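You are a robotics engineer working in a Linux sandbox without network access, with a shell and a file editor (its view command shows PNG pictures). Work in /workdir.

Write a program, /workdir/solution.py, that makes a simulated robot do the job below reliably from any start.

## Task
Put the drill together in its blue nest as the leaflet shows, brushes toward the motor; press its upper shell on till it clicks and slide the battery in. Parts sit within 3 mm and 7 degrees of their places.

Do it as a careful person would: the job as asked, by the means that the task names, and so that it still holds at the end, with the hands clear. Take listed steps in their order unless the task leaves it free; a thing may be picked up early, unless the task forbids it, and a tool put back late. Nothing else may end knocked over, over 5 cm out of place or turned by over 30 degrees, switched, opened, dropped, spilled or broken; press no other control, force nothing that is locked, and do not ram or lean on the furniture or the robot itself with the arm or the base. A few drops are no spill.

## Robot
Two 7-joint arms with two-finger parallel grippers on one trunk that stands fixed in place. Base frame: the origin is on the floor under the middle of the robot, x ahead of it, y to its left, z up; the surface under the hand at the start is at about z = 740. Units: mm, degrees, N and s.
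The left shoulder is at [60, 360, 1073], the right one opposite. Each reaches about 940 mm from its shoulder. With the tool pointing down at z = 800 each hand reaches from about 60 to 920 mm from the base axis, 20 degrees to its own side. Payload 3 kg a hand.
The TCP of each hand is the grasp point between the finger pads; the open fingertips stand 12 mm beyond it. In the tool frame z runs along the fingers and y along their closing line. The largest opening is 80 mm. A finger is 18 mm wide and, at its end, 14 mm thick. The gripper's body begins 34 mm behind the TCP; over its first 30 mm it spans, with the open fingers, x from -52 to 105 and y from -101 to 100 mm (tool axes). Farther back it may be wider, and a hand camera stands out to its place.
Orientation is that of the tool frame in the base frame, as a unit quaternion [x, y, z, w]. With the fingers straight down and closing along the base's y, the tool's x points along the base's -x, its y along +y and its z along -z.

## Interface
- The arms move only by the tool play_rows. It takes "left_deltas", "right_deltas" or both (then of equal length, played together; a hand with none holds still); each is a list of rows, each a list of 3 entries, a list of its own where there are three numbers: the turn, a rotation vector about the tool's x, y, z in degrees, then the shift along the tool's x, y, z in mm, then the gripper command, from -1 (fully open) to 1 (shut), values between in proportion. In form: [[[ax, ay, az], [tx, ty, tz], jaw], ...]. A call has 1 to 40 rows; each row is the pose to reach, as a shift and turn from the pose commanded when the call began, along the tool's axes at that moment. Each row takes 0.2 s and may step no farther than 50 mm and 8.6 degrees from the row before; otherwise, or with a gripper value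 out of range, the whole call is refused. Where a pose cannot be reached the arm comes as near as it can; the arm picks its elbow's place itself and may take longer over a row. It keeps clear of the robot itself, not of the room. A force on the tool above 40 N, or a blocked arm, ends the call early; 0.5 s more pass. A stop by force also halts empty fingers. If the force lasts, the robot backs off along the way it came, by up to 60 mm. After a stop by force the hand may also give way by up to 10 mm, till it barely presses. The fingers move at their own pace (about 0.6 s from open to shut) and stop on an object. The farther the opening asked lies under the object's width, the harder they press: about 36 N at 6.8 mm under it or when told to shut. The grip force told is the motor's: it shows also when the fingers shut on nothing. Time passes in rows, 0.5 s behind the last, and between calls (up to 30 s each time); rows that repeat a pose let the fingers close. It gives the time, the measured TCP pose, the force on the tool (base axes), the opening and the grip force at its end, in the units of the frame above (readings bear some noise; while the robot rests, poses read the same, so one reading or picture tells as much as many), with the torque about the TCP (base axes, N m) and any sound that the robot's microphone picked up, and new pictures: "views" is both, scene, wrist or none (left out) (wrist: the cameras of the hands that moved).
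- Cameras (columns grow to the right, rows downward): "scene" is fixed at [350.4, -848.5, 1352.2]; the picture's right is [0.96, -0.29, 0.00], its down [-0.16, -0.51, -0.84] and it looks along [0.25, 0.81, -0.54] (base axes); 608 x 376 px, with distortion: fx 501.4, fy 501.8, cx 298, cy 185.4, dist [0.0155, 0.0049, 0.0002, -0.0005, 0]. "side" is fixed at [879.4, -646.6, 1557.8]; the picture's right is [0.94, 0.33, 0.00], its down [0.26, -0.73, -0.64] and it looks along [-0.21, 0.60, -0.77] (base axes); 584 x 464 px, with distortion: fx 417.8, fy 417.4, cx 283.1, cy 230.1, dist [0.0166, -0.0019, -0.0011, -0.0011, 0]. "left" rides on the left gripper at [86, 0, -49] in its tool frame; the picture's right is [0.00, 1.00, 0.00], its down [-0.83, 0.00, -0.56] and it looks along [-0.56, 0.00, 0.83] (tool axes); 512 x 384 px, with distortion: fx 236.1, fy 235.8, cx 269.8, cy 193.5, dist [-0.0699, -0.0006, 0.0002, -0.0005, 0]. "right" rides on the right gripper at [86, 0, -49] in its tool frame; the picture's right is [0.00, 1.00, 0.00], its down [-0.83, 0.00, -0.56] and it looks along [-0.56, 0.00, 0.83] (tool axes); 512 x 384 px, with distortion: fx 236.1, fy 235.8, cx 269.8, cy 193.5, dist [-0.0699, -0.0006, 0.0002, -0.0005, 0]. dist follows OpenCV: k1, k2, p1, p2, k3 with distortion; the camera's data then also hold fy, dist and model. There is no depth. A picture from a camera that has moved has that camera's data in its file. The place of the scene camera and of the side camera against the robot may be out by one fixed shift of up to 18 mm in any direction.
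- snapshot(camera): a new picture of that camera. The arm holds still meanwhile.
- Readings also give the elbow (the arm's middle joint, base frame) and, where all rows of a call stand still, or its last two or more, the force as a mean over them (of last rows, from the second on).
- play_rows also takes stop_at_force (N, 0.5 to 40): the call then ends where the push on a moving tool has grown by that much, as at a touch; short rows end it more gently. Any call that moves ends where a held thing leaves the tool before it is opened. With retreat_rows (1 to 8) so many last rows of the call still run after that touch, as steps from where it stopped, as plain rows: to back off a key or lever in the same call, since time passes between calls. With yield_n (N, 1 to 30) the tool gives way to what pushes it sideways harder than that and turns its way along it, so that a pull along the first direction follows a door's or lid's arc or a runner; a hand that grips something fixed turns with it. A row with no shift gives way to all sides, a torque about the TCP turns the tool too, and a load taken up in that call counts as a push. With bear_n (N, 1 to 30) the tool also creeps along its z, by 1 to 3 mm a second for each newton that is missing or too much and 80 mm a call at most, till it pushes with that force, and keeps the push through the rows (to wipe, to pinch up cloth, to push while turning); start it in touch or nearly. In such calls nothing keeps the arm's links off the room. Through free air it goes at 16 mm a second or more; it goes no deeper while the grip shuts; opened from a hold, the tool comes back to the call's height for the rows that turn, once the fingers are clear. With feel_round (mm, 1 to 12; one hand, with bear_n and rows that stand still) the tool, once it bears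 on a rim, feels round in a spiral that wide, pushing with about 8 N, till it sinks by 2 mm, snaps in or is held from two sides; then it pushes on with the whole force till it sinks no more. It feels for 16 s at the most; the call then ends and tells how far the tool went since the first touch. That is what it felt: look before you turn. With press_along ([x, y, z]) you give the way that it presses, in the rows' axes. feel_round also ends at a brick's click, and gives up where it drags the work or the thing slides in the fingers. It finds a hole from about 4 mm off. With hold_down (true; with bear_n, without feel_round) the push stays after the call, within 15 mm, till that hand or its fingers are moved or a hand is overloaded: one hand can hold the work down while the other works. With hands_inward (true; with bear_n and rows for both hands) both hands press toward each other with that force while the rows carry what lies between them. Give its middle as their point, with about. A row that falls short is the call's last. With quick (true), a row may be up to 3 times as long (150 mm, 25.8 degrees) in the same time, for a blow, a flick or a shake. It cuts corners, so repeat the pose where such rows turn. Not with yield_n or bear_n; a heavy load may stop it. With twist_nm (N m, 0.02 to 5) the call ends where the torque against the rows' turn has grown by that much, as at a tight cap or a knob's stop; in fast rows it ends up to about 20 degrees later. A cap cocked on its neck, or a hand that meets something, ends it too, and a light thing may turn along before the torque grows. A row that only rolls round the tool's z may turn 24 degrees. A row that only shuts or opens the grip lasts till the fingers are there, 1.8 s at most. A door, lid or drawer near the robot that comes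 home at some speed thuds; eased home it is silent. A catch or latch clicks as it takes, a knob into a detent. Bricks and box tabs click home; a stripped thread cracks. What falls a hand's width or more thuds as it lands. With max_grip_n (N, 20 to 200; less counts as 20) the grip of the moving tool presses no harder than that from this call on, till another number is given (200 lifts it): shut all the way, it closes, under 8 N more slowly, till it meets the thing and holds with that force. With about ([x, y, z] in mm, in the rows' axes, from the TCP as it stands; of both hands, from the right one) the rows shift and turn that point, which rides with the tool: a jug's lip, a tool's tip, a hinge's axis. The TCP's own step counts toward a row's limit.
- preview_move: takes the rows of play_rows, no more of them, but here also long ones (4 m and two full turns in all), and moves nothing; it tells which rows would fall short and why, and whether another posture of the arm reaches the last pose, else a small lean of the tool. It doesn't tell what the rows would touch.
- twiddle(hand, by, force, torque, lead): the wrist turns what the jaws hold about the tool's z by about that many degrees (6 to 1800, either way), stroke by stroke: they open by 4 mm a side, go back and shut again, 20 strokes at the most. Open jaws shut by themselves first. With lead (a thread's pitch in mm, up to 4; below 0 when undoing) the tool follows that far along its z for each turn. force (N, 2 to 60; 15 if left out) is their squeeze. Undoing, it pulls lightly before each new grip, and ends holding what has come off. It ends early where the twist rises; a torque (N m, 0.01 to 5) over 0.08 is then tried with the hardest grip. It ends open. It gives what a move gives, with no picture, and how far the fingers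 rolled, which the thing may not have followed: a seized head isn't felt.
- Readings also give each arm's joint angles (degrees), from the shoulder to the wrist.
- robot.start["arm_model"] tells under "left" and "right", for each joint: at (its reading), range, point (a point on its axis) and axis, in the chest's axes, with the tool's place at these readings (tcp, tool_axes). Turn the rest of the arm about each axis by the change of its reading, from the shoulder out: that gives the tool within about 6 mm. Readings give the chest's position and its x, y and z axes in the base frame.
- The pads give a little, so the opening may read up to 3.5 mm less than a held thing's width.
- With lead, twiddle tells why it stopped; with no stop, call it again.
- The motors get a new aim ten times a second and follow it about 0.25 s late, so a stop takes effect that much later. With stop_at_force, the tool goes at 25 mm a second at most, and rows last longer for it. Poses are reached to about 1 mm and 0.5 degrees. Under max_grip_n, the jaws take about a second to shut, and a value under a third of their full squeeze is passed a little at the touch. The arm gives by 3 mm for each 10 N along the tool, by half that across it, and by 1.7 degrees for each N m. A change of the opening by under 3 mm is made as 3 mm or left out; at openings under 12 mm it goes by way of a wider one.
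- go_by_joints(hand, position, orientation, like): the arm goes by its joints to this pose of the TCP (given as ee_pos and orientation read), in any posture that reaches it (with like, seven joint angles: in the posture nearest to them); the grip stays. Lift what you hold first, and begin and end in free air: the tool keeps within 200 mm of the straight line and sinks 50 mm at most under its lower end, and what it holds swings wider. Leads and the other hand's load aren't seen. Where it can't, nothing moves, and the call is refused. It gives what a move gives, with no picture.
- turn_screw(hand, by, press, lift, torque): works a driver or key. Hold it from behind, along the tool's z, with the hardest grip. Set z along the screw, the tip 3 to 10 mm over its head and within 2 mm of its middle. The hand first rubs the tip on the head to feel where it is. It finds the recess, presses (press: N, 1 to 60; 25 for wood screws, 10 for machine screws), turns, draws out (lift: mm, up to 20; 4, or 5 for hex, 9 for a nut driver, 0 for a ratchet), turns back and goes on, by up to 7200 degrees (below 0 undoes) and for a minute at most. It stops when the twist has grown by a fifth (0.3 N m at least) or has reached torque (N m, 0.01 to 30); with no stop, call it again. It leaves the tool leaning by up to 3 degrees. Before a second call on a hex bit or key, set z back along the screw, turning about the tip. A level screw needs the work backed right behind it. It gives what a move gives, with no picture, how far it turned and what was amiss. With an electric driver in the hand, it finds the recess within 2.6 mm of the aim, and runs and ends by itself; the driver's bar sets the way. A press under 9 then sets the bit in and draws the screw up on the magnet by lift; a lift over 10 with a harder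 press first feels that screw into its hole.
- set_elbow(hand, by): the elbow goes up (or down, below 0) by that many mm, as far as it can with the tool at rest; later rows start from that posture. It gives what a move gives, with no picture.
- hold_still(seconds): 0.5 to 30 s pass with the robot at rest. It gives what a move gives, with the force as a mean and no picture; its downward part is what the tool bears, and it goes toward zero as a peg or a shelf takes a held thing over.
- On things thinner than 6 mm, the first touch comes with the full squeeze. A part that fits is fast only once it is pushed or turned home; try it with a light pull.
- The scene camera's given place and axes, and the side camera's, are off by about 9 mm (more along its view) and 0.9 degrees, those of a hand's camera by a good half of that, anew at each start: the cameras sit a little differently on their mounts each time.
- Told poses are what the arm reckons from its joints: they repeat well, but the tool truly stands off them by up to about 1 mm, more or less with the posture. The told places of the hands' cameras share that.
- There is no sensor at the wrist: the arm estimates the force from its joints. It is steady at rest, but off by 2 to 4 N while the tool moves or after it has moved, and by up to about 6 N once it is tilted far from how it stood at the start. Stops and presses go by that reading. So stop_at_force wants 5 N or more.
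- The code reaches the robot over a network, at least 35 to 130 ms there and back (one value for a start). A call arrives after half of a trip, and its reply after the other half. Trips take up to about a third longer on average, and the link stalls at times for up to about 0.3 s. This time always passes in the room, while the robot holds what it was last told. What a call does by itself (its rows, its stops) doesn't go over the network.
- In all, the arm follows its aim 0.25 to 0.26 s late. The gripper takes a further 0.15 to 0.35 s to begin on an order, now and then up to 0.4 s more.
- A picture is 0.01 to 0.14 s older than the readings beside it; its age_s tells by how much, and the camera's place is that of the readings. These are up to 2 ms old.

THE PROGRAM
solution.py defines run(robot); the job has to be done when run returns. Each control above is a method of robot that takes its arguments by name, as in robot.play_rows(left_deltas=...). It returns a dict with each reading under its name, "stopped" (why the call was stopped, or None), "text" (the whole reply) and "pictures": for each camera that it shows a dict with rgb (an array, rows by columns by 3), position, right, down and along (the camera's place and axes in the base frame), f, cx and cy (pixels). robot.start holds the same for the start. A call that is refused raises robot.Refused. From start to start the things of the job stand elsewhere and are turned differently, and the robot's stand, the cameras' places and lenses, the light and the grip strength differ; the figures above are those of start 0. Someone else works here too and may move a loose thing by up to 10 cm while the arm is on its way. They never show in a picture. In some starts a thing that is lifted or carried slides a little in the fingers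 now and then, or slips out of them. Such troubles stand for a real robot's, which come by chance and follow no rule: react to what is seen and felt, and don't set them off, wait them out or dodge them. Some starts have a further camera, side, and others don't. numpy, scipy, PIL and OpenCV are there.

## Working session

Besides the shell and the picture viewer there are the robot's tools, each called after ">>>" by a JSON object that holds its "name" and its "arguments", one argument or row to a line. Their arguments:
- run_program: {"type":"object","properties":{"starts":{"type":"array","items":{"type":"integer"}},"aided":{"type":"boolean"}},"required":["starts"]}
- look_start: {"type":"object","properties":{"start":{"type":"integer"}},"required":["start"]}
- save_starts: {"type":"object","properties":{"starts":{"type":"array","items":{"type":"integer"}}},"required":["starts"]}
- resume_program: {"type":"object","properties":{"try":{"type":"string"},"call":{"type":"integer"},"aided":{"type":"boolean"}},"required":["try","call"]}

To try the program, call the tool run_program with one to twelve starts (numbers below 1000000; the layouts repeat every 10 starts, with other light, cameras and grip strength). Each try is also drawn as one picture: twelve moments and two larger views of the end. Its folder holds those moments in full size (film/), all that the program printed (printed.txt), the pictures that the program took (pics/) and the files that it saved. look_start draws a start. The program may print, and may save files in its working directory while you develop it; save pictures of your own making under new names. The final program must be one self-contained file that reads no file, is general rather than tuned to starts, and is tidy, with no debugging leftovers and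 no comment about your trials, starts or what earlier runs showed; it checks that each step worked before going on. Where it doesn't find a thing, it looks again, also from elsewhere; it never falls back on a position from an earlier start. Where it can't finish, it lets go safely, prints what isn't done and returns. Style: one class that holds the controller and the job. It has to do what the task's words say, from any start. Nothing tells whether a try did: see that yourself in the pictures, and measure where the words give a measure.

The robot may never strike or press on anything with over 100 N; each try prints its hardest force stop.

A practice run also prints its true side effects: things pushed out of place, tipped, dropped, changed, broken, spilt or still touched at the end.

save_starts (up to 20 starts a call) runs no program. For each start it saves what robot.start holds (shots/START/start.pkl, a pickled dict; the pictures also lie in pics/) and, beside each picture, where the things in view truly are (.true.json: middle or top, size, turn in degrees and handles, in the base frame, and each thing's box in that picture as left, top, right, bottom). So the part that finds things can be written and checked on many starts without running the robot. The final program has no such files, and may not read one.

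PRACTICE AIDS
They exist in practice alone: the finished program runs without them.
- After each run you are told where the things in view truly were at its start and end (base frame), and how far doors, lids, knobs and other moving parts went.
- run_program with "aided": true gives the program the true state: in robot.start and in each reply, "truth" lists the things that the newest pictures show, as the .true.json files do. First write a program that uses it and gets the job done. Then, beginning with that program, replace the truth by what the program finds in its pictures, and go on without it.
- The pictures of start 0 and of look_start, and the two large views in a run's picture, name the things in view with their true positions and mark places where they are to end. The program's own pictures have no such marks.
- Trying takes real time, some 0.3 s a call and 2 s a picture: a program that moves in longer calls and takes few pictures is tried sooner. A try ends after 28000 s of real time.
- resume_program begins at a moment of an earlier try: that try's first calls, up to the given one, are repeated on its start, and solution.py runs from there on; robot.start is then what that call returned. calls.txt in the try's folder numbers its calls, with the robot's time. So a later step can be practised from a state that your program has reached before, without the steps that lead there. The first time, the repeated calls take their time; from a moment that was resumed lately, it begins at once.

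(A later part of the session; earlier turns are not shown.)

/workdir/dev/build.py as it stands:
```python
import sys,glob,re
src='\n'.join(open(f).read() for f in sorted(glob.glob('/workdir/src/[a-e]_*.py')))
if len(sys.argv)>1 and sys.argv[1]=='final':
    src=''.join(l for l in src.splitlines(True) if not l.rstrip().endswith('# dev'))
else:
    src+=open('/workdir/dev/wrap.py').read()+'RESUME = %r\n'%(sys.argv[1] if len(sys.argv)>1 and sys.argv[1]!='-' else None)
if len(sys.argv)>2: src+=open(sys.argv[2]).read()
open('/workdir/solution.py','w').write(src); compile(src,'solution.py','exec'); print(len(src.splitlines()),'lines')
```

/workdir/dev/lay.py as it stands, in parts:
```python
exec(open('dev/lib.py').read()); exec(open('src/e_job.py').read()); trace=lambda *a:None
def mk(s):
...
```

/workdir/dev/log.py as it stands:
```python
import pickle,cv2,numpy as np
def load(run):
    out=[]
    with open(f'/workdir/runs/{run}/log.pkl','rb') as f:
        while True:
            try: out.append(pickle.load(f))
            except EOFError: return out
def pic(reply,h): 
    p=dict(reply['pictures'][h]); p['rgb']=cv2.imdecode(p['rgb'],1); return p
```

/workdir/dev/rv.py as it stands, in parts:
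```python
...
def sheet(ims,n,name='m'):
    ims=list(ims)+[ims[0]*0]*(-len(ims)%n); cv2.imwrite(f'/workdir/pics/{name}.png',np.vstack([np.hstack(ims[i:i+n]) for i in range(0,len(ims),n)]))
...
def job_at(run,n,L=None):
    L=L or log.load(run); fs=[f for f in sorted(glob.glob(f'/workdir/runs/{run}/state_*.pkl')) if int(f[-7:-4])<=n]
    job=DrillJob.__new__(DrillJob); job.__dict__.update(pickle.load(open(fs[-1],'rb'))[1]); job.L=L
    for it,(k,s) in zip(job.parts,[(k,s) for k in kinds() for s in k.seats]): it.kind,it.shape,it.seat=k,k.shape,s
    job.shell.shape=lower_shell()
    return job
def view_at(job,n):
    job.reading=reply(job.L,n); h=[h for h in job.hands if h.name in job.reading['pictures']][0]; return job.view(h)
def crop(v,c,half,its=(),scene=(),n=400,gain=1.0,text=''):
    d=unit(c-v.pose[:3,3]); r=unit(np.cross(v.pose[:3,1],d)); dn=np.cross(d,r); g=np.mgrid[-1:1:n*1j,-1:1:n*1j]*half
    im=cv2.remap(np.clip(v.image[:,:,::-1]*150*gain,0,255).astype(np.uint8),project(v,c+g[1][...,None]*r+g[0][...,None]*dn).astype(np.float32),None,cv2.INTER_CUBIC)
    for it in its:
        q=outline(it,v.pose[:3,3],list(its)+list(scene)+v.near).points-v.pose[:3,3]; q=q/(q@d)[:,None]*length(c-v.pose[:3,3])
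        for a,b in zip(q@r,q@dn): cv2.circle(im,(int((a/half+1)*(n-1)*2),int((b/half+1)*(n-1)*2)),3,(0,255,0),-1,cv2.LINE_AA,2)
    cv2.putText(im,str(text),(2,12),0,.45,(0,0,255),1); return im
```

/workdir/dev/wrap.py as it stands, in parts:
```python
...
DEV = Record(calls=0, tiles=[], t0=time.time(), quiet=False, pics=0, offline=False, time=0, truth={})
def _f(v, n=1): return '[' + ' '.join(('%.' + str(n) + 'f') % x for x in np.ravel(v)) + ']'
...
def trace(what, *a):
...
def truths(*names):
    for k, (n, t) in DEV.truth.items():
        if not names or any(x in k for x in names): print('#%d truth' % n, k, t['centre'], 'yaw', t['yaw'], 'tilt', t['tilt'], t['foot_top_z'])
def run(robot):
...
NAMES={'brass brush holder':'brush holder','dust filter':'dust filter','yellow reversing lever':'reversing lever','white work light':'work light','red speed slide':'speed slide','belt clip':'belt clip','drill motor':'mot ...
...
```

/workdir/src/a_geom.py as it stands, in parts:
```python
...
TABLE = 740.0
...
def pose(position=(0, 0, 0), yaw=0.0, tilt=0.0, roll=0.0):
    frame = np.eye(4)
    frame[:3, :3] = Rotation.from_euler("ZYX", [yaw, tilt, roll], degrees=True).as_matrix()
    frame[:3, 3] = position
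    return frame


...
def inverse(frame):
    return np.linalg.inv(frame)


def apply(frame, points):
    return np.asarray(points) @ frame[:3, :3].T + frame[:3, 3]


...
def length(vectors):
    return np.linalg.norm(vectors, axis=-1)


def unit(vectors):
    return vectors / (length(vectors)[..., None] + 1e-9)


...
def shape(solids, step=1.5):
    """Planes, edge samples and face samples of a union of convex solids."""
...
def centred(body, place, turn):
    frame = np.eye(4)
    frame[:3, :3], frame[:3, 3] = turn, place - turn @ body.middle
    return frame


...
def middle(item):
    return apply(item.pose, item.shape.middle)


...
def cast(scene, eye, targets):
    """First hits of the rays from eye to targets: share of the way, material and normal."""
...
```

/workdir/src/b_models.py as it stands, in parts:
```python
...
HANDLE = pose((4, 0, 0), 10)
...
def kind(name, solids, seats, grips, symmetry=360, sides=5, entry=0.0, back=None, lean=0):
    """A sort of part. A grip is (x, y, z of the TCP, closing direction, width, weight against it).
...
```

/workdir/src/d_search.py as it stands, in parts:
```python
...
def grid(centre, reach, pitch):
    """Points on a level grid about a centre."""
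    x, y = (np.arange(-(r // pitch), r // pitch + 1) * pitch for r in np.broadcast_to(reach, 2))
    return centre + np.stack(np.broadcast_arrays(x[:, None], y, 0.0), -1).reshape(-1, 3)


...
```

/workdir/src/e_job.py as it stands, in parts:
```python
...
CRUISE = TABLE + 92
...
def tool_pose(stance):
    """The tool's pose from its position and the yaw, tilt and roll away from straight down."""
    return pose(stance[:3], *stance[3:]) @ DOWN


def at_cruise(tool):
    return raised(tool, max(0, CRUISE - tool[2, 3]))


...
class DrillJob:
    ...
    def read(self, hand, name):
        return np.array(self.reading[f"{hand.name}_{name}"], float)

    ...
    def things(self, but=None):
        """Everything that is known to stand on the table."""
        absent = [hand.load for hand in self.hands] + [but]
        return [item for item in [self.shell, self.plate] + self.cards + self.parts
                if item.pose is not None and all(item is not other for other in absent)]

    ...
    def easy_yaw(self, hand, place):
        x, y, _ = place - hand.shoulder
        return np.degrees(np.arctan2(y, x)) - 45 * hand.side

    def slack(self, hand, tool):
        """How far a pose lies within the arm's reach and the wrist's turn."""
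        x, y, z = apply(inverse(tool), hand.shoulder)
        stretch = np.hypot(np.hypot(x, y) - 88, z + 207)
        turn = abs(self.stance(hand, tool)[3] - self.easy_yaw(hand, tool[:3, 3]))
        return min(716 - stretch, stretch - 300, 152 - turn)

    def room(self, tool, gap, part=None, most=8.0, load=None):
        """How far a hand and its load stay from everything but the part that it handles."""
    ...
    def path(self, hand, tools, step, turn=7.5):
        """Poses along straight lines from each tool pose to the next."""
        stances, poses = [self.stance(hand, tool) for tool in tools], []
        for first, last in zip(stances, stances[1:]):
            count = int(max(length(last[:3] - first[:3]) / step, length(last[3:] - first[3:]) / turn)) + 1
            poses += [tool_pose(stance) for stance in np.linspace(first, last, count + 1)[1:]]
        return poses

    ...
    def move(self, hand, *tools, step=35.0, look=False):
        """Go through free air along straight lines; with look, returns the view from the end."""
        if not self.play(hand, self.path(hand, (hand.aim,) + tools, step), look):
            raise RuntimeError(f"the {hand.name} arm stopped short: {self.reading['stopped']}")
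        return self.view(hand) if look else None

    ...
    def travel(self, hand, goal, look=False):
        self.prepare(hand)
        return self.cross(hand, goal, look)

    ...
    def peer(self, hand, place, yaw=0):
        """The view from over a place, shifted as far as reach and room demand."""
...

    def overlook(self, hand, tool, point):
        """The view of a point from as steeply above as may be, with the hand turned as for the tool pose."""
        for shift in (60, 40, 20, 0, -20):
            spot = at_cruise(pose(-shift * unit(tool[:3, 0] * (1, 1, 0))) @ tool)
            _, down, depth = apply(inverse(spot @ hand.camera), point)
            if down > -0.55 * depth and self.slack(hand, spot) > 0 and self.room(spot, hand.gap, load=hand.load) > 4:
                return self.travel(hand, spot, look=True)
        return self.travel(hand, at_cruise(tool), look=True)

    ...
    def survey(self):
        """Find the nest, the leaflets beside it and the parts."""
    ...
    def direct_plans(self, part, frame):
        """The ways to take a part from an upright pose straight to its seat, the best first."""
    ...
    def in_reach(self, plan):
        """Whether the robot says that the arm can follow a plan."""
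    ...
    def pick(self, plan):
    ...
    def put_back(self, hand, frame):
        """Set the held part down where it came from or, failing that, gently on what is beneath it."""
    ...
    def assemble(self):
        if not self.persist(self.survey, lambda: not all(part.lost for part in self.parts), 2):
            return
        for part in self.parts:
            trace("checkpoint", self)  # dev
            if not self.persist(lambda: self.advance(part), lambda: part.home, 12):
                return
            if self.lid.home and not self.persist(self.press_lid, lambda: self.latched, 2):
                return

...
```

```bash
cd /workdir; cp src/e_job.py dev/e_job_v4.txt; cp src/d_search.py dev/d_search_v4.txt
python3 - <<'E'
import re
s=open('src/e_job.py').read()
old=s[s.index('    def overlook(self'):]
new='''    def look_round(self, hand, point, height=95, count=3):
        """Views that show a point from unlike sides, from as near as reach and room allow."""
        stances = np.array([[*spot, self.easy_yaw(hand, spot) + turn, 0, 0] for turn in range(-135, 136, 27)
                            for spot in grid(np.r_[point[:2], TABLE + height], 210, 30)])
        cameras = np.array([tool_pose(stance) @ hand.camera for stance in stances])
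        ways = unit(point - cameras[:, :3, 3])
        right, down, depth = np.einsum("nij,ni->jn", cameras[:, :3, :3], ways)
        costs = (length(point - cameras[:, :3, 3]) + 400 * (1 - depth) + 2000 * np.maximum(0, down - 0.2)
                 + 100 * (cast(self.things(), point + (0, 0, 5), cameras[:, :3, 3])[0] < 1))
        chosen = []
        for _ in range(count):
            free = (i for i in np.argsort(costs) if self.slack(hand, tool_pose(stances[i])) > 5
                    and self.room(tool_pose(stances[i]), 80, most=20) > 15)
            for i in islice(free, 1):
                chosen.append(i)
                costs += 600 * np.maximum(0, ways @ ways[i] - 0.65)
        self.move(hand, at_cruise(hand.aim))
        hand.gap = 80.0
        return [self.travel(hand, tool_pose(stances[i]), look=True) for i in sorted(chosen)]

'''
s=s.replace(old,new+old).replace('right, down, depth = np.einsum','_, down, depth = np.einsum')
open('src/e_job.py','w').write(s)
E
python3 - <<'E'
import pickle,glob,sys
sys.path.insert(0,'/workdir/dev'); import log
L=log.load('024_start8')
for n,name,a,r in L:
    if n in (204,209,211):
        for t in r.get('truth') or []:
            if 'gear' in t['name']: print(n,t)
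print(L[0][3]['truth'][3])
E
cat > /tmp/exp_drop.py <<'E'
def true_of(job, part, near):
    T = job.robot.snapshot(camera='scene')['truth']
    c = [t for t in T if NAMES.get(t['name']) == part.kind.name] + [t for n, t in DEV.truth.values() if NAMES.get(t['name']) == part.kind.name and n > DEV.calls - 8]
    return min(c, key=lambda t: length(np.array(t['centre'][:2]) - near[:2]), default=None)
def experiment(job):
    rng = np.random.default_rng(int(abs(job.read(job.hands[0], 'ee_pos')).sum() * 10))
    job.survey(); trace('checkpoint', job); cases = []
    for part in [job.parts[i] for i in rng.permutation(15)]:
        try:
            plans = []
            for _ in range(3):
                try:
                    plans = job.direct_plans(part, part.pose)
                    if not plans or not job.in_reach(plans[0]): plans = []; break
                    job.pick(plans[0]); break
                except RuntimeError as e:
                    print('Setback', e); plans = []
                    if part.lost: break
            if not plans: continue
            hand = plans[0].hand; where = rng.choice(['table', 'plate', 'shell', 'shell'] if part.shape.radius < 30 else ['table', 'plate', 'plate'])
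            if where == 'table': target = middle(part) + rng.uniform(-60, 60, 3); target[0] = min(target[0], 740)
            elif where == 'plate': target = apply(job.shell.pose, (rng.uniform(-140, -50), rng.uniform(-180, -50), 0))
            else: target = apply(job.shell.pose, (rng.uniform(-70, 70), rng.uniform(-28, 28), 0)) if rng.random() < .5 else apply(job.shell.pose @ HANDLE, (rng.uniform(-25, 25), rng.uniform(-150, -30), 0))
            a = rng.uniform(0, 6.28); step = rng.choice([12, 20, 35]); way = np.array([np.cos(a), np.sin(a), 0]) * step
            tool = (job.shell.pose @ part.seat @ inverse(part.hold)); tool[:3, 3] = (*target[:2], CRUISE)
            job.travel(hand, pose(-3 * way) @ tool)
            rows = job.rows(hand, [pose(k * way) @ tool for k in (-2, -1, 0, 1)] + [pose(way) @ tool] * 3)
            for r in rows[hand.name + '_deltas'][1:]: r[2] = -1
            job.reading = job.robot.play_rows(views='none', **rows); hand.aim = job.tool(hand); hand.load = None; hand.gap = 80.
            part.pose, part.lost = pose((*target[:2], TABLE)), True
            first = DEV.calls; far = []
            for offset in ((-60, -70), (-60, 70), (70, 70), (70, -70)):
                job.peer(hand, np.r_[target[:2] + offset, TABLE + 160]); far.append(DEV.calls)
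            t = true_of(job, part, target)
            print('DROP', part.kind.name, where, step, _f(target[:2], 0), t and (t['centre'], t['yaw'], t['tilt'], t['foot_top_z']))
            if t:
                c = np.array(t['centre'], float); part.pose = centred(part.shape, c, pose(yaw=t['yaw'])[:3, :3])
                first = DEV.calls; keep, part.pose = part.pose, None
                try: job.look_round(hand, c + rng.uniform(-4, 4, 3), 95 + 25 * (part.shape.radius > 40))
                finally: part.pose = keep
                t = true_of(job, part, c)
                cases.append(dict(index=[p is part for p in job.parts].index(True), target=target, truth=t, far=far, close=(first, DEV.calls), where=where, step=step, poses=[p.pose for p in job.parts], lost=[p.lost for p in job.parts]))
                pickle.dump(cases, open('cases.pkl', 'wb'))
        except (RuntimeError, job.robot.Refused) as e:
            print('Setback', e)
            for h in job.hands:
                if h.load: job.put_back(h, h.load.pose)
E
python3 dev/build.py - /tmp/exp_drop.py
```

```text
204 {'name': 'gear unit with chuck', 'centre': [817.0, 234.0, 775.0], 'size': [124.0, 41.0, 41.0], 'yaw': -37.0, 'tilt': 0, 'foot_top_z': [754.0, 795.0]}
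209 {'name': 'gear unit with chuck', 'centre': [821.0, 236.0, 761.0], 'size': [124.0, 41.0, 41.0], 'yaw': -34.0, 'tilt': 8, 'foot_top_z': [738.0, 784.0]}
211 {'name': 'gear unit with chuck', 'centre': [821.0, 236.0, 761.0], 'size': [124.0, 41.0, 41.0], 'yaw': -34.0, 'tilt': 8, 'foot_top_z': [738.0, 784.0]}
{'name': 'brass brush holder', 'centre': [606.0, 201.0, 752.0], 'size': [12.0, 13.0, 24.0], 'yaw': -16.0, 'tilt': 0, 'foot_top_z': [740.0, 764.0]}
1718 lines
```

>>> {"name": "run_program", "arguments": {
  "starts": [10,12,15,17,19],
  "aided": true
}}

```text
start 10: the program ran to its end; ended at 755 s after 321 calls; force stops 0; side effects: none; picture: runs/025_start10/film.png
truly, at the start (base frame, mm): gear unit with chuck middle [822.0, 246.0, 760.0], turned -173.0 degrees; drill motor middle [768.0, 60.0, 758.0], turned -46.0 degrees; brass brush holder middle [658.0, 156.0, 752.0], turned 26.0 degrees; brass brush holder middle [881.0, 162.0, 752.0], turned 150.0 degrees; dust filter middle [786.0, -42.0, 753.0], turned 67.0 degrees; red speed slide middle [469.0, 2.0, 751.0], turned -161.0 degrees; white work light middle [567.0, 199.0, 751.0], turned 72.0 degrees; yellow reversing lever middle [499.0, 133.0, 751.0], turned 116.0 degrees; belt clip middle [710.0, 128.0, 751.0], turned -167.0 degrees; trigger switch middle [501.0, 246.0, 756.0], turned 122.0 degrees; blue capacitor middle [615.0, 105.0, 755.0], turned -46.0 degrees; green control board middle [781.0, -105.0, 756.0], turned 65.0 degrees; grey terminal block middle [629.0, -236.0, 755.0], turned 25.0 degrees; drill battery middle [404.0, -141.0, 764.0], turned -146.0 degrees; upper drill shell middle [702.0, -358.0, 752.0], turned -6.0 degrees; lower drill shell middle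 [637.0, -84.0, 758.0], turned -90.0 degrees
truly, at the end (base frame, mm): gear unit with chuck middle [604.0, 33.0, 766.0], turned -92.0 degrees; drill motor middle [768.0, 60.0, 758.0], turned -46.0 degrees; brass brush holder middle [652.0, -52.0, 753.0], turned 131.0 degrees; brass brush holder middle [881.0, 162.0, 752.0], turned 150.0 degrees; dust filter middle [696.0, -49.0, 754.0], turned 32.0 degrees; red speed slide middle [696.0, 12.0, 757.0], turned -81.0 degrees; white work light middle [695.0, -25.0, 757.0], turned -95.0 degrees; yellow reversing lever middle [541.0, 144.0, 751.0], turned 10.0 degrees; belt clip middle [649.0, -98.0, 766.0], turned 178.0 degrees; trigger switch middle [482.0, 98.0, 753.0], turned -1.0 degrees; blue capacitor middle [551.0, -4.0, 753.0], turned 163.0 degrees; green control board middle [569.0, 3.0, 762.0], turned -80.0 degrees; grey terminal block middle [638.0, -28.0, 750.0], turned -172.0 degrees; drill battery middle [675.0, 53.0, 774.0], turned 90.0 degrees; upper drill shell middle [639.0, -263.0, 752.0], turned 83.0 degrees; lower drill shell middle [638.0, -83.0, 758.0], turned -91.0 degrees
Setback the trigger switch slipped out of the fingers
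Setback the upper shell slipped out of the fingers
cpu 172 real 585 robot 755 calls 321

start 12: the program ran to its end; ended at 575 s after 249 calls; force stops 0; side effects: none; picture: runs/025_start12/film.png
truly, at the start (base frame, mm): gear unit with chuck middle [565.0, 190.0, 760.0], turned 149.0 degrees; drill motor middle [480.0, -23.0, 758.0], turned 16.0 degrees; brass brush holder middle [638.0, 279.0, 752.0], turned -54.0 degrees; brass brush holder middle [718.0, 105.0, 752.0], turned 50.0 degrees; dust filter middle [777.0, 169.0, 753.0], turned 44.0 degrees; red speed slide middle [805.0, -93.0, 751.0], turned -48.0 degrees; white work light middle [780.0, -1.0, 751.0], turned -107.0 degrees; yellow reversing lever middle [681.0, 211.0, 751.0], turned -156.0 degrees; belt clip middle [556.0, 100.0, 751.0], turned -138.0 degrees; trigger switch middle [446.0, 121.0, 756.0], turned 61.0 degrees; blue capacitor middle [765.0, 219.0, 755.0], turned 126.0 degrees; green control board middle [491.0, -86.0, 756.0], turned 148.0 degrees; grey terminal block middle [705.0, -197.0, 755.0], turned 171.0 degrees; drill battery middle [474.0, -305.0, 764.0], turned 10.0 degrees; upper drill shell middle [683.0, -328.0, 752.0], turned 8.0 degrees; lower drill shell middle [637.0, -84.0, 758.0], turned -90.0 degrees
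truly, at the end (base frame, mm): gear unit with chuck middle [565.0, 190.0, 760.0], turned 149.0 degrees; drill motor middle [579.0, -11.0, 764.0], turned -90.0 degrees; brass brush holder middle [638.0, 279.0, 752.0], turned -54.0 degrees; brass brush holder middle [690.0, -142.0, 774.0], turned 90.0 degrees; dust filter middle [777.0, 169.0, 753.0], turned 44.0 degrees; red speed slide middle [805.0, -93.0, 751.0], turned -48.0 degrees; white work light middle [780.0, -1.0, 751.0], turned -107.0 degrees; yellow reversing lever middle [577.0, -201.0, 748.0], turned -112.0 degrees; belt clip middle [555.0, 99.0, 751.0], turned -137.0 degrees; trigger switch middle [581.0, 92.0, 753.0], turned -117.0 degrees; blue capacitor middle [766.0, 218.0, 755.0], turned 125.0 degrees; green control board middle [671.0, 12.0, 750.0], turned -145.0 degrees; grey terminal block middle [698.0, -45.0, 762.0], turned 82.0 degrees; drill battery middle [615.0, 62.0, 768.0], turned -13.0 degrees; upper drill shell middle [659.0, 78.0, 787.0], turned -81.0 degrees; lower drill shell middle [637.0, -84.0, 758.0], turned -90.0 degrees
Setback no free way for the left hand
Setback the fingers met something on the way to the belt clip
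Setback the belt clip is not where it was
cpu 153 real 503 robot 574 calls 249

start 15: the program ran to its end; ended at 711 s after 292 calls; force stops 0; side effects: none; picture: runs/025_start15/film.png
truly, at the start (base frame, mm): gear unit with chuck middle [720.0, 275.0, 760.0], turned -168.0 degrees; drill motor middle [760.0, 34.0, 758.0], turned -89.0 degrees; brass brush holder middle [707.0, 179.0, 752.0], turned -102.0 degrees; brass brush holder middle [701.0, 98.0, 752.0], turned -178.0 degrees; dust filter middle [571.0, 213.0, 753.0], turned -161.0 degrees; red speed slide middle [544.0, -202.0, 751.0], turned 93.0 degrees; white work light middle [898.0, 253.0, 751.0], turned 55.0 degrees; yellow reversing lever middle [399.0, 13.0, 751.0], turned 134.0 degrees; belt clip middle [655.0, 147.0, 751.0], turned 70.0 degrees; trigger switch middle [577.0, 84.0, 756.0], turned 96.0 degrees; blue capacitor middle [801.0, -69.0, 755.0], turned 169.0 degrees; green control board middle [784.0, 144.0, 756.0], turned -60.0 degrees; grey terminal block middle [757.0, -164.0, 755.0], turned -157.0 degrees; drill battery middle [390.0, -173.0, 764.0], turned 147.0 degrees; upper drill shell middle [633.0, -373.0, 752.0], turned 0.0 degrees; lower drill shell middle [637.0, -84.0, 758.0], turned -90.0 degrees
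truly, at the end (base frame, mm): gear unit with chuck middle [623.0, 25.0, 766.0], turned -90.0 degrees; drill motor middle [482.0, -115.0, 774.0], turned -172.0 degrees; brass brush holder middle [741.0, 162.0, 752.0], turned -90.0 degrees; brass brush holder middle [695.0, 56.0, 758.0], turned 158.0 degrees; dust filter middle [614.0, 195.0, 753.0], turned 89.0 degrees; red speed slide middle [569.0, 31.0, 751.0], turned -91.0 degrees; white work light middle [898.0, 253.0, 751.0], turned 55.0 degrees; yellow reversing lever middle [427.0, -43.0, 747.0], turned -6.0 degrees; belt clip middle [655.0, 146.0, 751.0], turned 71.0 degrees; trigger switch middle [585.0, 87.0, 756.0], turned 91.0 degrees; blue capacitor middle [560.0, 89.0, 746.0], turned 17.0 degrees; green control board middle [784.0, 144.0, 756.0], turned -60.0 degrees; grey terminal block middle [567.0, 30.0, 761.0], turned 112.0 degrees; drill battery middle [556.0, 64.0, 775.0], turned -110.0 degrees; upper drill shell middle [558.0, 0.0, 771.0], turned -90.0 degrees; lower drill shell middle [637.0, -84.0, 758.0], turned -90.0 degrees
Setback the reversing lever is not where it was
Setback no free way for the left hand
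Setback the brush holder stands otherwise than it seemed
Setback the brush holder slipped out of the fingers
cpu 164 real 554 robot 711 calls 292

start 17: the program ran to its end; ended at 790 s after 331 calls; force stops 0; side effects: none; picture: runs/025_start17/film.png
truly, at the start (base frame, mm): gear unit with chuck middle [765.0, 269.0, 760.0], turned -80.0 degrees; drill motor middle [799.0, 61.0, 758.0], turned -114.0 degrees; brass brush holder middle [571.0, 312.0, 752.0], turned 81.0 degrees; brass brush holder middle [416.0, 52.0, 752.0], turned 46.0 degrees; dust filter middle [482.0, 196.0, 753.0], turned 17.0 degrees; red speed slide middle [481.0, 87.0, 751.0], turned 60.0 degrees; white work light middle [434.0, 139.0, 751.0], turned 141.0 degrees; yellow reversing lever middle [527.0, 249.0, 751.0], turned 1.0 degrees; belt clip middle [696.0, 353.0, 751.0], turned -119.0 degrees; trigger switch middle [689.0, 254.0, 756.0], turned 165.0 degrees; blue capacitor middle [830.0, 252.0, 755.0], turned 41.0 degrees; green control board middle [434.0, -118.0, 756.0], turned 140.0 degrees; grey terminal block middle [721.0, -125.0, 755.0], turned -3.0 degrees; drill battery middle [555.0, -244.0, 764.0], turned 169.0 degrees; upper drill shell middle [712.0, -265.0, 752.0], turned 21.0 degrees; lower drill shell middle [637.0, 16.0, 758.0], turned -90.0 degrees
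truly, at the end (base frame, mm): gear unit with chuck middle [826.0, 209.0, 761.0], turned -89.0 degrees; drill motor middle [799.0, 61.0, 758.0], turned -114.0 degrees; brass brush holder middle [664.0, 77.0, 758.0], turned 89.0 degrees; brass brush holder middle [382.0, 41.0, 746.0], turned 156.0 degrees; dust filter middle [671.0, 11.0, 764.0], turned -101.0 degrees; red speed slide middle [392.0, 78.0, 745.0], turned -24.0 degrees; white work light middle [434.0, 139.0, 751.0], turned 141.0 degrees; yellow reversing lever middle [560.0, 191.0, 751.0], turned 10.0 degrees; belt clip middle [616.0, -49.0, 757.0], turned 25.0 degrees; trigger switch middle [658.0, 204.0, 753.0], turned -102.0 degrees; blue capacitor middle [613.0, 107.0, 753.0], turned 119.0 degrees; green control board middle [546.0, 260.0, 744.0], turned 8.0 degrees; grey terminal block middle [698.0, 64.0, 756.0], turned -156.0 degrees; drill battery middle [532.0, 102.0, 770.0], turned -90.0 degrees; upper drill shell middle [567.0, 106.0, 795.0], turned -85.0 degrees; lower drill shell middle [637.0, 16.0, 758.0], turned -90.0 degrees
Setback the brush holder is not where it was
cpu 156 real 578 robot 789 calls 331

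start 19: the program ran to its end; ended at 635 s after 274 calls; force stops 0; side effects: none; picture: runs/025_start19/film.png
truly, at the start (base frame, mm): gear unit with chuck middle [774.0, 172.0, 760.0], turned 85.0 degrees; drill motor middle [792.0, -5.0, 758.0], turned -92.0 degrees; brass brush holder middle [504.0, 129.0, 752.0], turned 70.0 degrees; brass brush holder middle [662.0, 237.0, 752.0], turned 33.0 degrees; dust filter middle [475.0, 175.0, 753.0], turned -52.0 degrees; red speed slide middle [759.0, 58.0, 751.0], turned -72.0 degrees; white work light middle [575.0, 170.0, 751.0], turned 147.0 degrees; yellow reversing lever middle [478.0, 254.0, 751.0], turned 107.0 degrees; belt clip middle [678.0, 142.0, 751.0], turned -143.0 degrees; trigger switch middle [419.0, 38.0, 756.0], turned -50.0 degrees; blue capacitor middle [660.0, -249.0, 755.0], turned -67.0 degrees; green control board middle [720.0, -248.0, 756.0], turned 160.0 degrees; grey terminal block middle [751.0, -23.0, 755.0], turned -80.0 degrees; drill battery middle [502.0, -312.0, 764.0], turned -35.0 degrees; upper drill shell middle [694.0, -393.0, 752.0], turned 104.0 degrees; lower drill shell middle [637.0, -84.0, 758.0], turned -90.0 degrees
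truly, at the end (base frame, mm): gear unit with chuck middle [774.0, 172.0, 760.0], turned 85.0 degrees; drill motor middle [792.0, -5.0, 758.0], turned -92.0 degrees; brass brush holder middle [431.0, 164.0, 747.0], turned -35.0 degrees; brass brush holder middle [570.0, -150.0, 758.0], turned -89.0 degrees; dust filter middle [570.0, 29.0, 759.0], turned -90.0 degrees; red speed slide middle [759.0, 57.0, 751.0], turned -72.0 degrees; white work light middle [575.0, 170.0, 751.0], turned 147.0 degrees; yellow reversing lever middle [514.0, 303.0, 751.0], turned 16.0 degrees; belt clip middle [691.0, 212.0, 751.0], turned -129.0 degrees; trigger switch middle [524.0, 18.0, 762.0], turned -80.0 degrees; blue capacitor middle [634.0, -183.0, 749.0], turned 176.0 degrees; green control board middle [548.0, -162.0, 762.0], turned 101.0 degrees; grey terminal block middle [695.0, -92.0, 766.0], turned -88.0 degrees; drill battery middle [541.0, 122.0, 765.0], turned 15.0 degrees; upper drill shell middle [750.0, -435.0, 752.0], turned -91.0 degrees; lower drill shell middle [637.0, -84.0, 758.0], turned -90.0 degrees
Setback the belt clip is not where it was
Setback no free way for the left hand
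Setback the work light is not where it was
cpu 138 real 513 robot 635 calls 274
```

```bash
cd /workdir; for r in runs/025_*; do echo $r; grep -E "^DROP|^Setback|left the tool" $r/trace.txt | cut -c1-150; done
```

```text
runs/025_start10
DROP control board plate 35 [560 11] ([570.0, 3.0, 762.0], -79.0, 0, [746.0, 778.0])
DROP capacitor plate 35 [559 -24] ([551.0, -4.0, 753.0], 163.0, 90, [745.0, 760.0])
DROP work light shell 12 [713 -92] ([695.0, -28.0, 760.0], -134.0, 100, [746.0, 773.0])
DROP dust filter table 35 [740 -62] ([695.0, -50.0, 755.0], 11.0, 88, [749.0, 760.0])
DROP gear unit plate 20 [610 48] ([597.0, 33.0, 767.0], -90.0, 64, [740.0, 794.0])
DROP reversing lever table 35 [525 134] ([541.0, 144.0, 751.0], 10.0, 0, [740.0, 761.0])
DROP brush holder plate 12 [616 -16] ([650.0, -49.0, 753.0], 144.0, 90, [746.0, 759.0])
#220   . r [536.8 100.1 832.4] miss [13.2 145.2 -0.2 -0.3 -0.5 -95.3] F [0.5 0.8 -0.9] gap 0.0 30.4  stopped in row 17 (right hand): the held thing le
Setback the trigger switch slipped out of the fingers
DROP terminal block shell 20 [673 -26] ([638.0, -28.0, 750.0], -172.0, 90, [746.0, 755.0])
#250   . r [644.6 -232.2 831.8] miss [78.1 268.8 -0.1 0.2 0.3 172.5] F [1.1 -0.3 0.8] gap 39.2 0.1  stopped in row 16 (right hand): the held thing lef
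Setback the upper shell slipped out of the fingers
DROP belt clip shell 12 [646 -84] ([649.0, -99.0, 766.0], 179.0, 90, [753.0, 780.0])
DROP battery plate 35 [638 13] ([675.0, 53.0, 774.0], 90.0, 86, [740.0, 808.0])
DROP speed slide plate 20 [621 -14] ([696.0, 12.0, 757.0], -81.0, 0, [746.0, 767.0])
runs/025_start12
DROP brush holder shell 12 [689 -150] ([690.0, -142.0, 774.0], 90.0, 76, [765.0, 783.0])
DROP control board shell 12 [724 -80] ([671.0, 12.0, 750.0], -145.0, 90, [746.0, 754.0])
DROP terminal block shell 35 [688 -33] ([698.0, -45.0, 762.0], -175.0, 90, [749.0, 775.0])
DROP trigger switch plate 12 [600 38] ([581.0, 92.0, 753.0], -117.0, 90, [740.0, 766.0])
DROP motor plate 35 [611 -30] ([611.0, -5.0, 764.0], -90.0, 17, [742.0, 787.0])
DROP battery plate 35 [599 25] ([615.0, 64.0, 768.0], -9.0, 29, [731.0, 805.0])
DROP reversing lever shell 12 [682 -117] ([577.0, -201.0, 748.0], -112.0, 90, [740.0, 756.0])
Setback no free way for the left hand
Setback the fingers met something on the way to the belt clip
Setback the belt clip is not where it was
DROP upper shell plate 35 [623 -3] ([659.0, 78.0, 787.0], -81.0, 21, [740.0, 833.0])
runs/025_start15
Setback the reversing lever is not where it was
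DROP dust filter table 20 [591 206] ([614.0, 195.0, 753.0], 89.0, 0, [740.0, 766.0])
DROP gear unit plate 20 [617 26] ([618.0, 25.0, 767.0], -90.0, 14, [742.0, 792.0])
DROP speed slide plate 35 [622 36] ([570.0, 32.0, 751.0], -90.0, 90, [746.0, 757.0])
DROP upper shell plate 35 [554 5] ([558.0, -3.0, 771.0], -89.0, 12, [738.0, 804.0])
DROP capacitor plate 35 [649 15] ([547.0, 86.0, 747.0], 8.0, 90, [737.0, 756.0])
DROP battery plate 35 [645 33] ([613.0, 18.0, 818.0], -82.0, 11, [787.0, 849.0])
DROP motor plate 12 [596 -14] ([482.0, -115.0, 774.0], -172.0, 90, [740.0, 807.0])
Setback no free way for the left hand
Setback the brush holder stands otherwise than it seemed
#243   . r [692.0 32.1 831.5] miss [-12.9 104.5 0.4 0.1 -0.3 -55.4] F [-0.3 -0.4 -0.2] gap 0.0 26.7  stopped in row 8 (right hand): the held thing lef
Setback the brush holder slipped out of the fingers
DROP brush holder table 35 [728 145] ([741.0, 162.0, 752.0], -90.0, 0, [740.0, 764.0])
DROP terminal block plate 20 [590 15] ([567.0, 30.0, 761.0], 112.0, 90, [757.0, 766.0])
runs/025_start17
DROP capacitor shell 12 [681 50] ([613.0, 107.0, 753.0], 119.0, 90, [743.0, 762.0])
DROP speed slide plate 12 [522 127] ([525.0, 116.0, 757.0], -91.0, 0, [746.0, 767.0])
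DROP dust filter shell 20 [676 -14] ([671.0, 11.0, 764.0], -101.0, 90, [749.0, 779.0])
DROP battery plate 35 [536 97] ([533.0, 102.0, 770.0], -90.0, 0, [746.0, 794.0])
Setback the brush holder is not where it was
DROP brush holder shell 20 [690 81] ([663.0, 76.0, 758.0], 90.0, 0, [746.0, 770.0])
DROP trigger switch plate 35 [633 104] ([658.0, 203.0, 753.0], -102.0, 90, [740.0, 766.0])
DROP control board plate 20 [531 123] ([543.0, 116.0, 801.0], -80.0, 0, [785.0, 817.0])
DROP belt clip shell 35 [675 -39] ([616.0, -49.0, 757.0], 25.0, 0, [746.0, 767.0])
DROP gear unit table 35 [737 250] ([826.0, 209.0, 761.0], -89.0, 42, [732.0, 790.0])
DROP reversing lever table 12 [562 197] ([560.0, 191.0, 751.0], 10.0, 0, [740.0, 761.0])
DROP upper shell plate 35 [576 103] ([567.0, 106.0, 795.0], -85.0, 20, [746.0, 845.0])
DROP terminal block shell 12 [693 47] ([698.0, 64.0, 756.0], -156.0, 83, [749.0, 763.0])
runs/025_start19
DROP reversing lever table 20 [533 288] ([514.0, 303.0, 751.0], 16.0, 0, [740.0, 761.0])
DROP upper shell table 12 [740 -447] ([750.0, -435.0, 752.0], -91.0, 0, [740.0, 764.0])
DROP trigger switch plate 35 [571 -13] ([525.0, 20.0, 762.0], -86.0, 0, [746.0, 778.0])
Setback the belt clip is not where it was
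DROP brush holder shell 35 [585 -116] ([570.0, -150.0, 758.0], -89.0, 0, [746.0, 770.0])
DROP battery plate 35 [561 43] ([541.0, 122.0, 765.0], 15.0, 90, [740.0, 790.0])
DROP terminal block shell 20 [710 -134] ([695.0, -92.0, 766.0], -88.0, 9, [749.0, 783.0])
DROP control board shell 35 [577 -133] ([548.0, -162.0, 762.0], 101.0, 0, [746.0, 778.0])
Setback no free way for the left hand
DROP dust filter plate 12 [558 37] ([570.0, 29.0, 759.0], -90.0, 0, [746.0, 772.0])
Setback the work light is not where it was
DROP capacitor shell 12 [617 -115] ([634.0, -183.0, 749.0], 176.0, 77, [737.0, 762.0])
```

```bash
cd /workdir; export OMP_NUM_THREADS=1 OPENBLAS_NUM_THREADS=1
cat > dev/cases.py <<'E'
exec(open('/workdir/dev/rv.py').read())
def cases(runs=('025_start10','025_start12','025_start15','025_start17','025_start19')):
    for run in runs:
        L=log.load(run); job=job_at(run,999,L); has={e[0] for e in L if e[3]['pictures'] and e[1]=='play_rows'}
        for k,c in enumerate(pickle.load(open(f'/workdir/runs/{run}/cases.pkl','rb'))):
            for p,f,l in zip(job.parts,c['poses'],c['lost']): p.pose,p.lost=f,l
            c['tag']=run[-2:]+'.%d'%k; c['job']=job; c['part']=job.parts[c['index']]
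            c['closeN']=[n for n in range(c['close'][0]+1,c['close'][1]+1) if n in has]
            yield c
E
cat > /tmp/a.py <<'E'
exec(open('/workdir/dev/cases.py').read())
ims=[]
for c in cases():
    job=c['job']; p=c['part']; t=c['truth']
    v=view_at(job,c['closeN'][0]); ims.append(crop(v,np.array(t['centre']),max(38,p.shape.radius*1.2),n=180,text=c['tag']+' '+p.kind.name[:8]+' %d'%len(c['closeN'])))
sheet(ims,9)
E
python3 /tmp/a.py; grep -B6 -E "no free way" runs/025_start12/trace.txt runs/025_start19/trace.txt | cut -c1-200 | sed 's/runs.025_//'
```

```text
start12/trace.txt-#209   recognise capacitor [0.64] newest 0.61
start12/trace.txt-#210   . l [764.4 217.4 768.5] miss [0.1 0.0 0.9 -0.1 0.1 0.1] F [1.8 -2.6 -2.2] gap 25.8 0.1 {'stop_at_force': 7} 
start12/trace.txt-#210   recognise capacitor [0.64] newest 0.66
start12/trace.txt-#210   fit before grip support 0.68 spread [0.05 0.08 0.08 0.09 0.09 0.10] delta [-0.18 -0.14 -0.77 0.08 -0.12 -0.10]
start12/trace.txt-#211   . l [764.3 217.4 768.6] miss [0.2 0.1 0.8 -0.1 0.1 0.1] F [1.9 -2.5 -2.1] gap 11.8 34.8  
start12/trace.txt-#212   . l [764.2 216.6 783.6] miss [0.9 -0.2 0.8 -0.1 0.1 0.1] F [-0.4 -1.3 0.0] gap 11.8 34.5  
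start12/trace.txt:Setback no free way for the left hand
--
start19/trace.txt-#215   recognise speed slide [0.65, 0.05, 0.61, 0.03] newest 0.69
start19/trace.txt-#216   . l [759.8 57.3 765.2] miss [-0.5 0.4 -0.8 0.3 -0.2 -0.4] F [-0.4 0.3 1.0] gap 23.7 0.0 {'stop_at_force': 7} 
start19/trace.txt-#216   recognise speed slide [0.66, 0.06, 0.61, 0.06] newest 0.69
start19/trace.txt-#216   fit before grip support 0.65 spread [0.09 0.04 0.09 0.10 0.10 0.25] delta [0.53 -0.35 0.76 -0.22 0.20 0.54]
start19/trace.txt-#217   . l [759.6 57.2 764.9] miss [-0.5 0.1 -0.5 0.3 -0.2 -0.4] F [-0.3 0.3 1.0] gap 9.9 38.6  
start19/trace.txt-#218   . l [759.6 56.6 779.9] miss [-1.1 -0.0 -0.5 0.4 -0.3 -0.4] F [-0.7 0.4 0.2] gap 9.9 38.9  
start19/trace.txt:Setback no free way for the left hand
```

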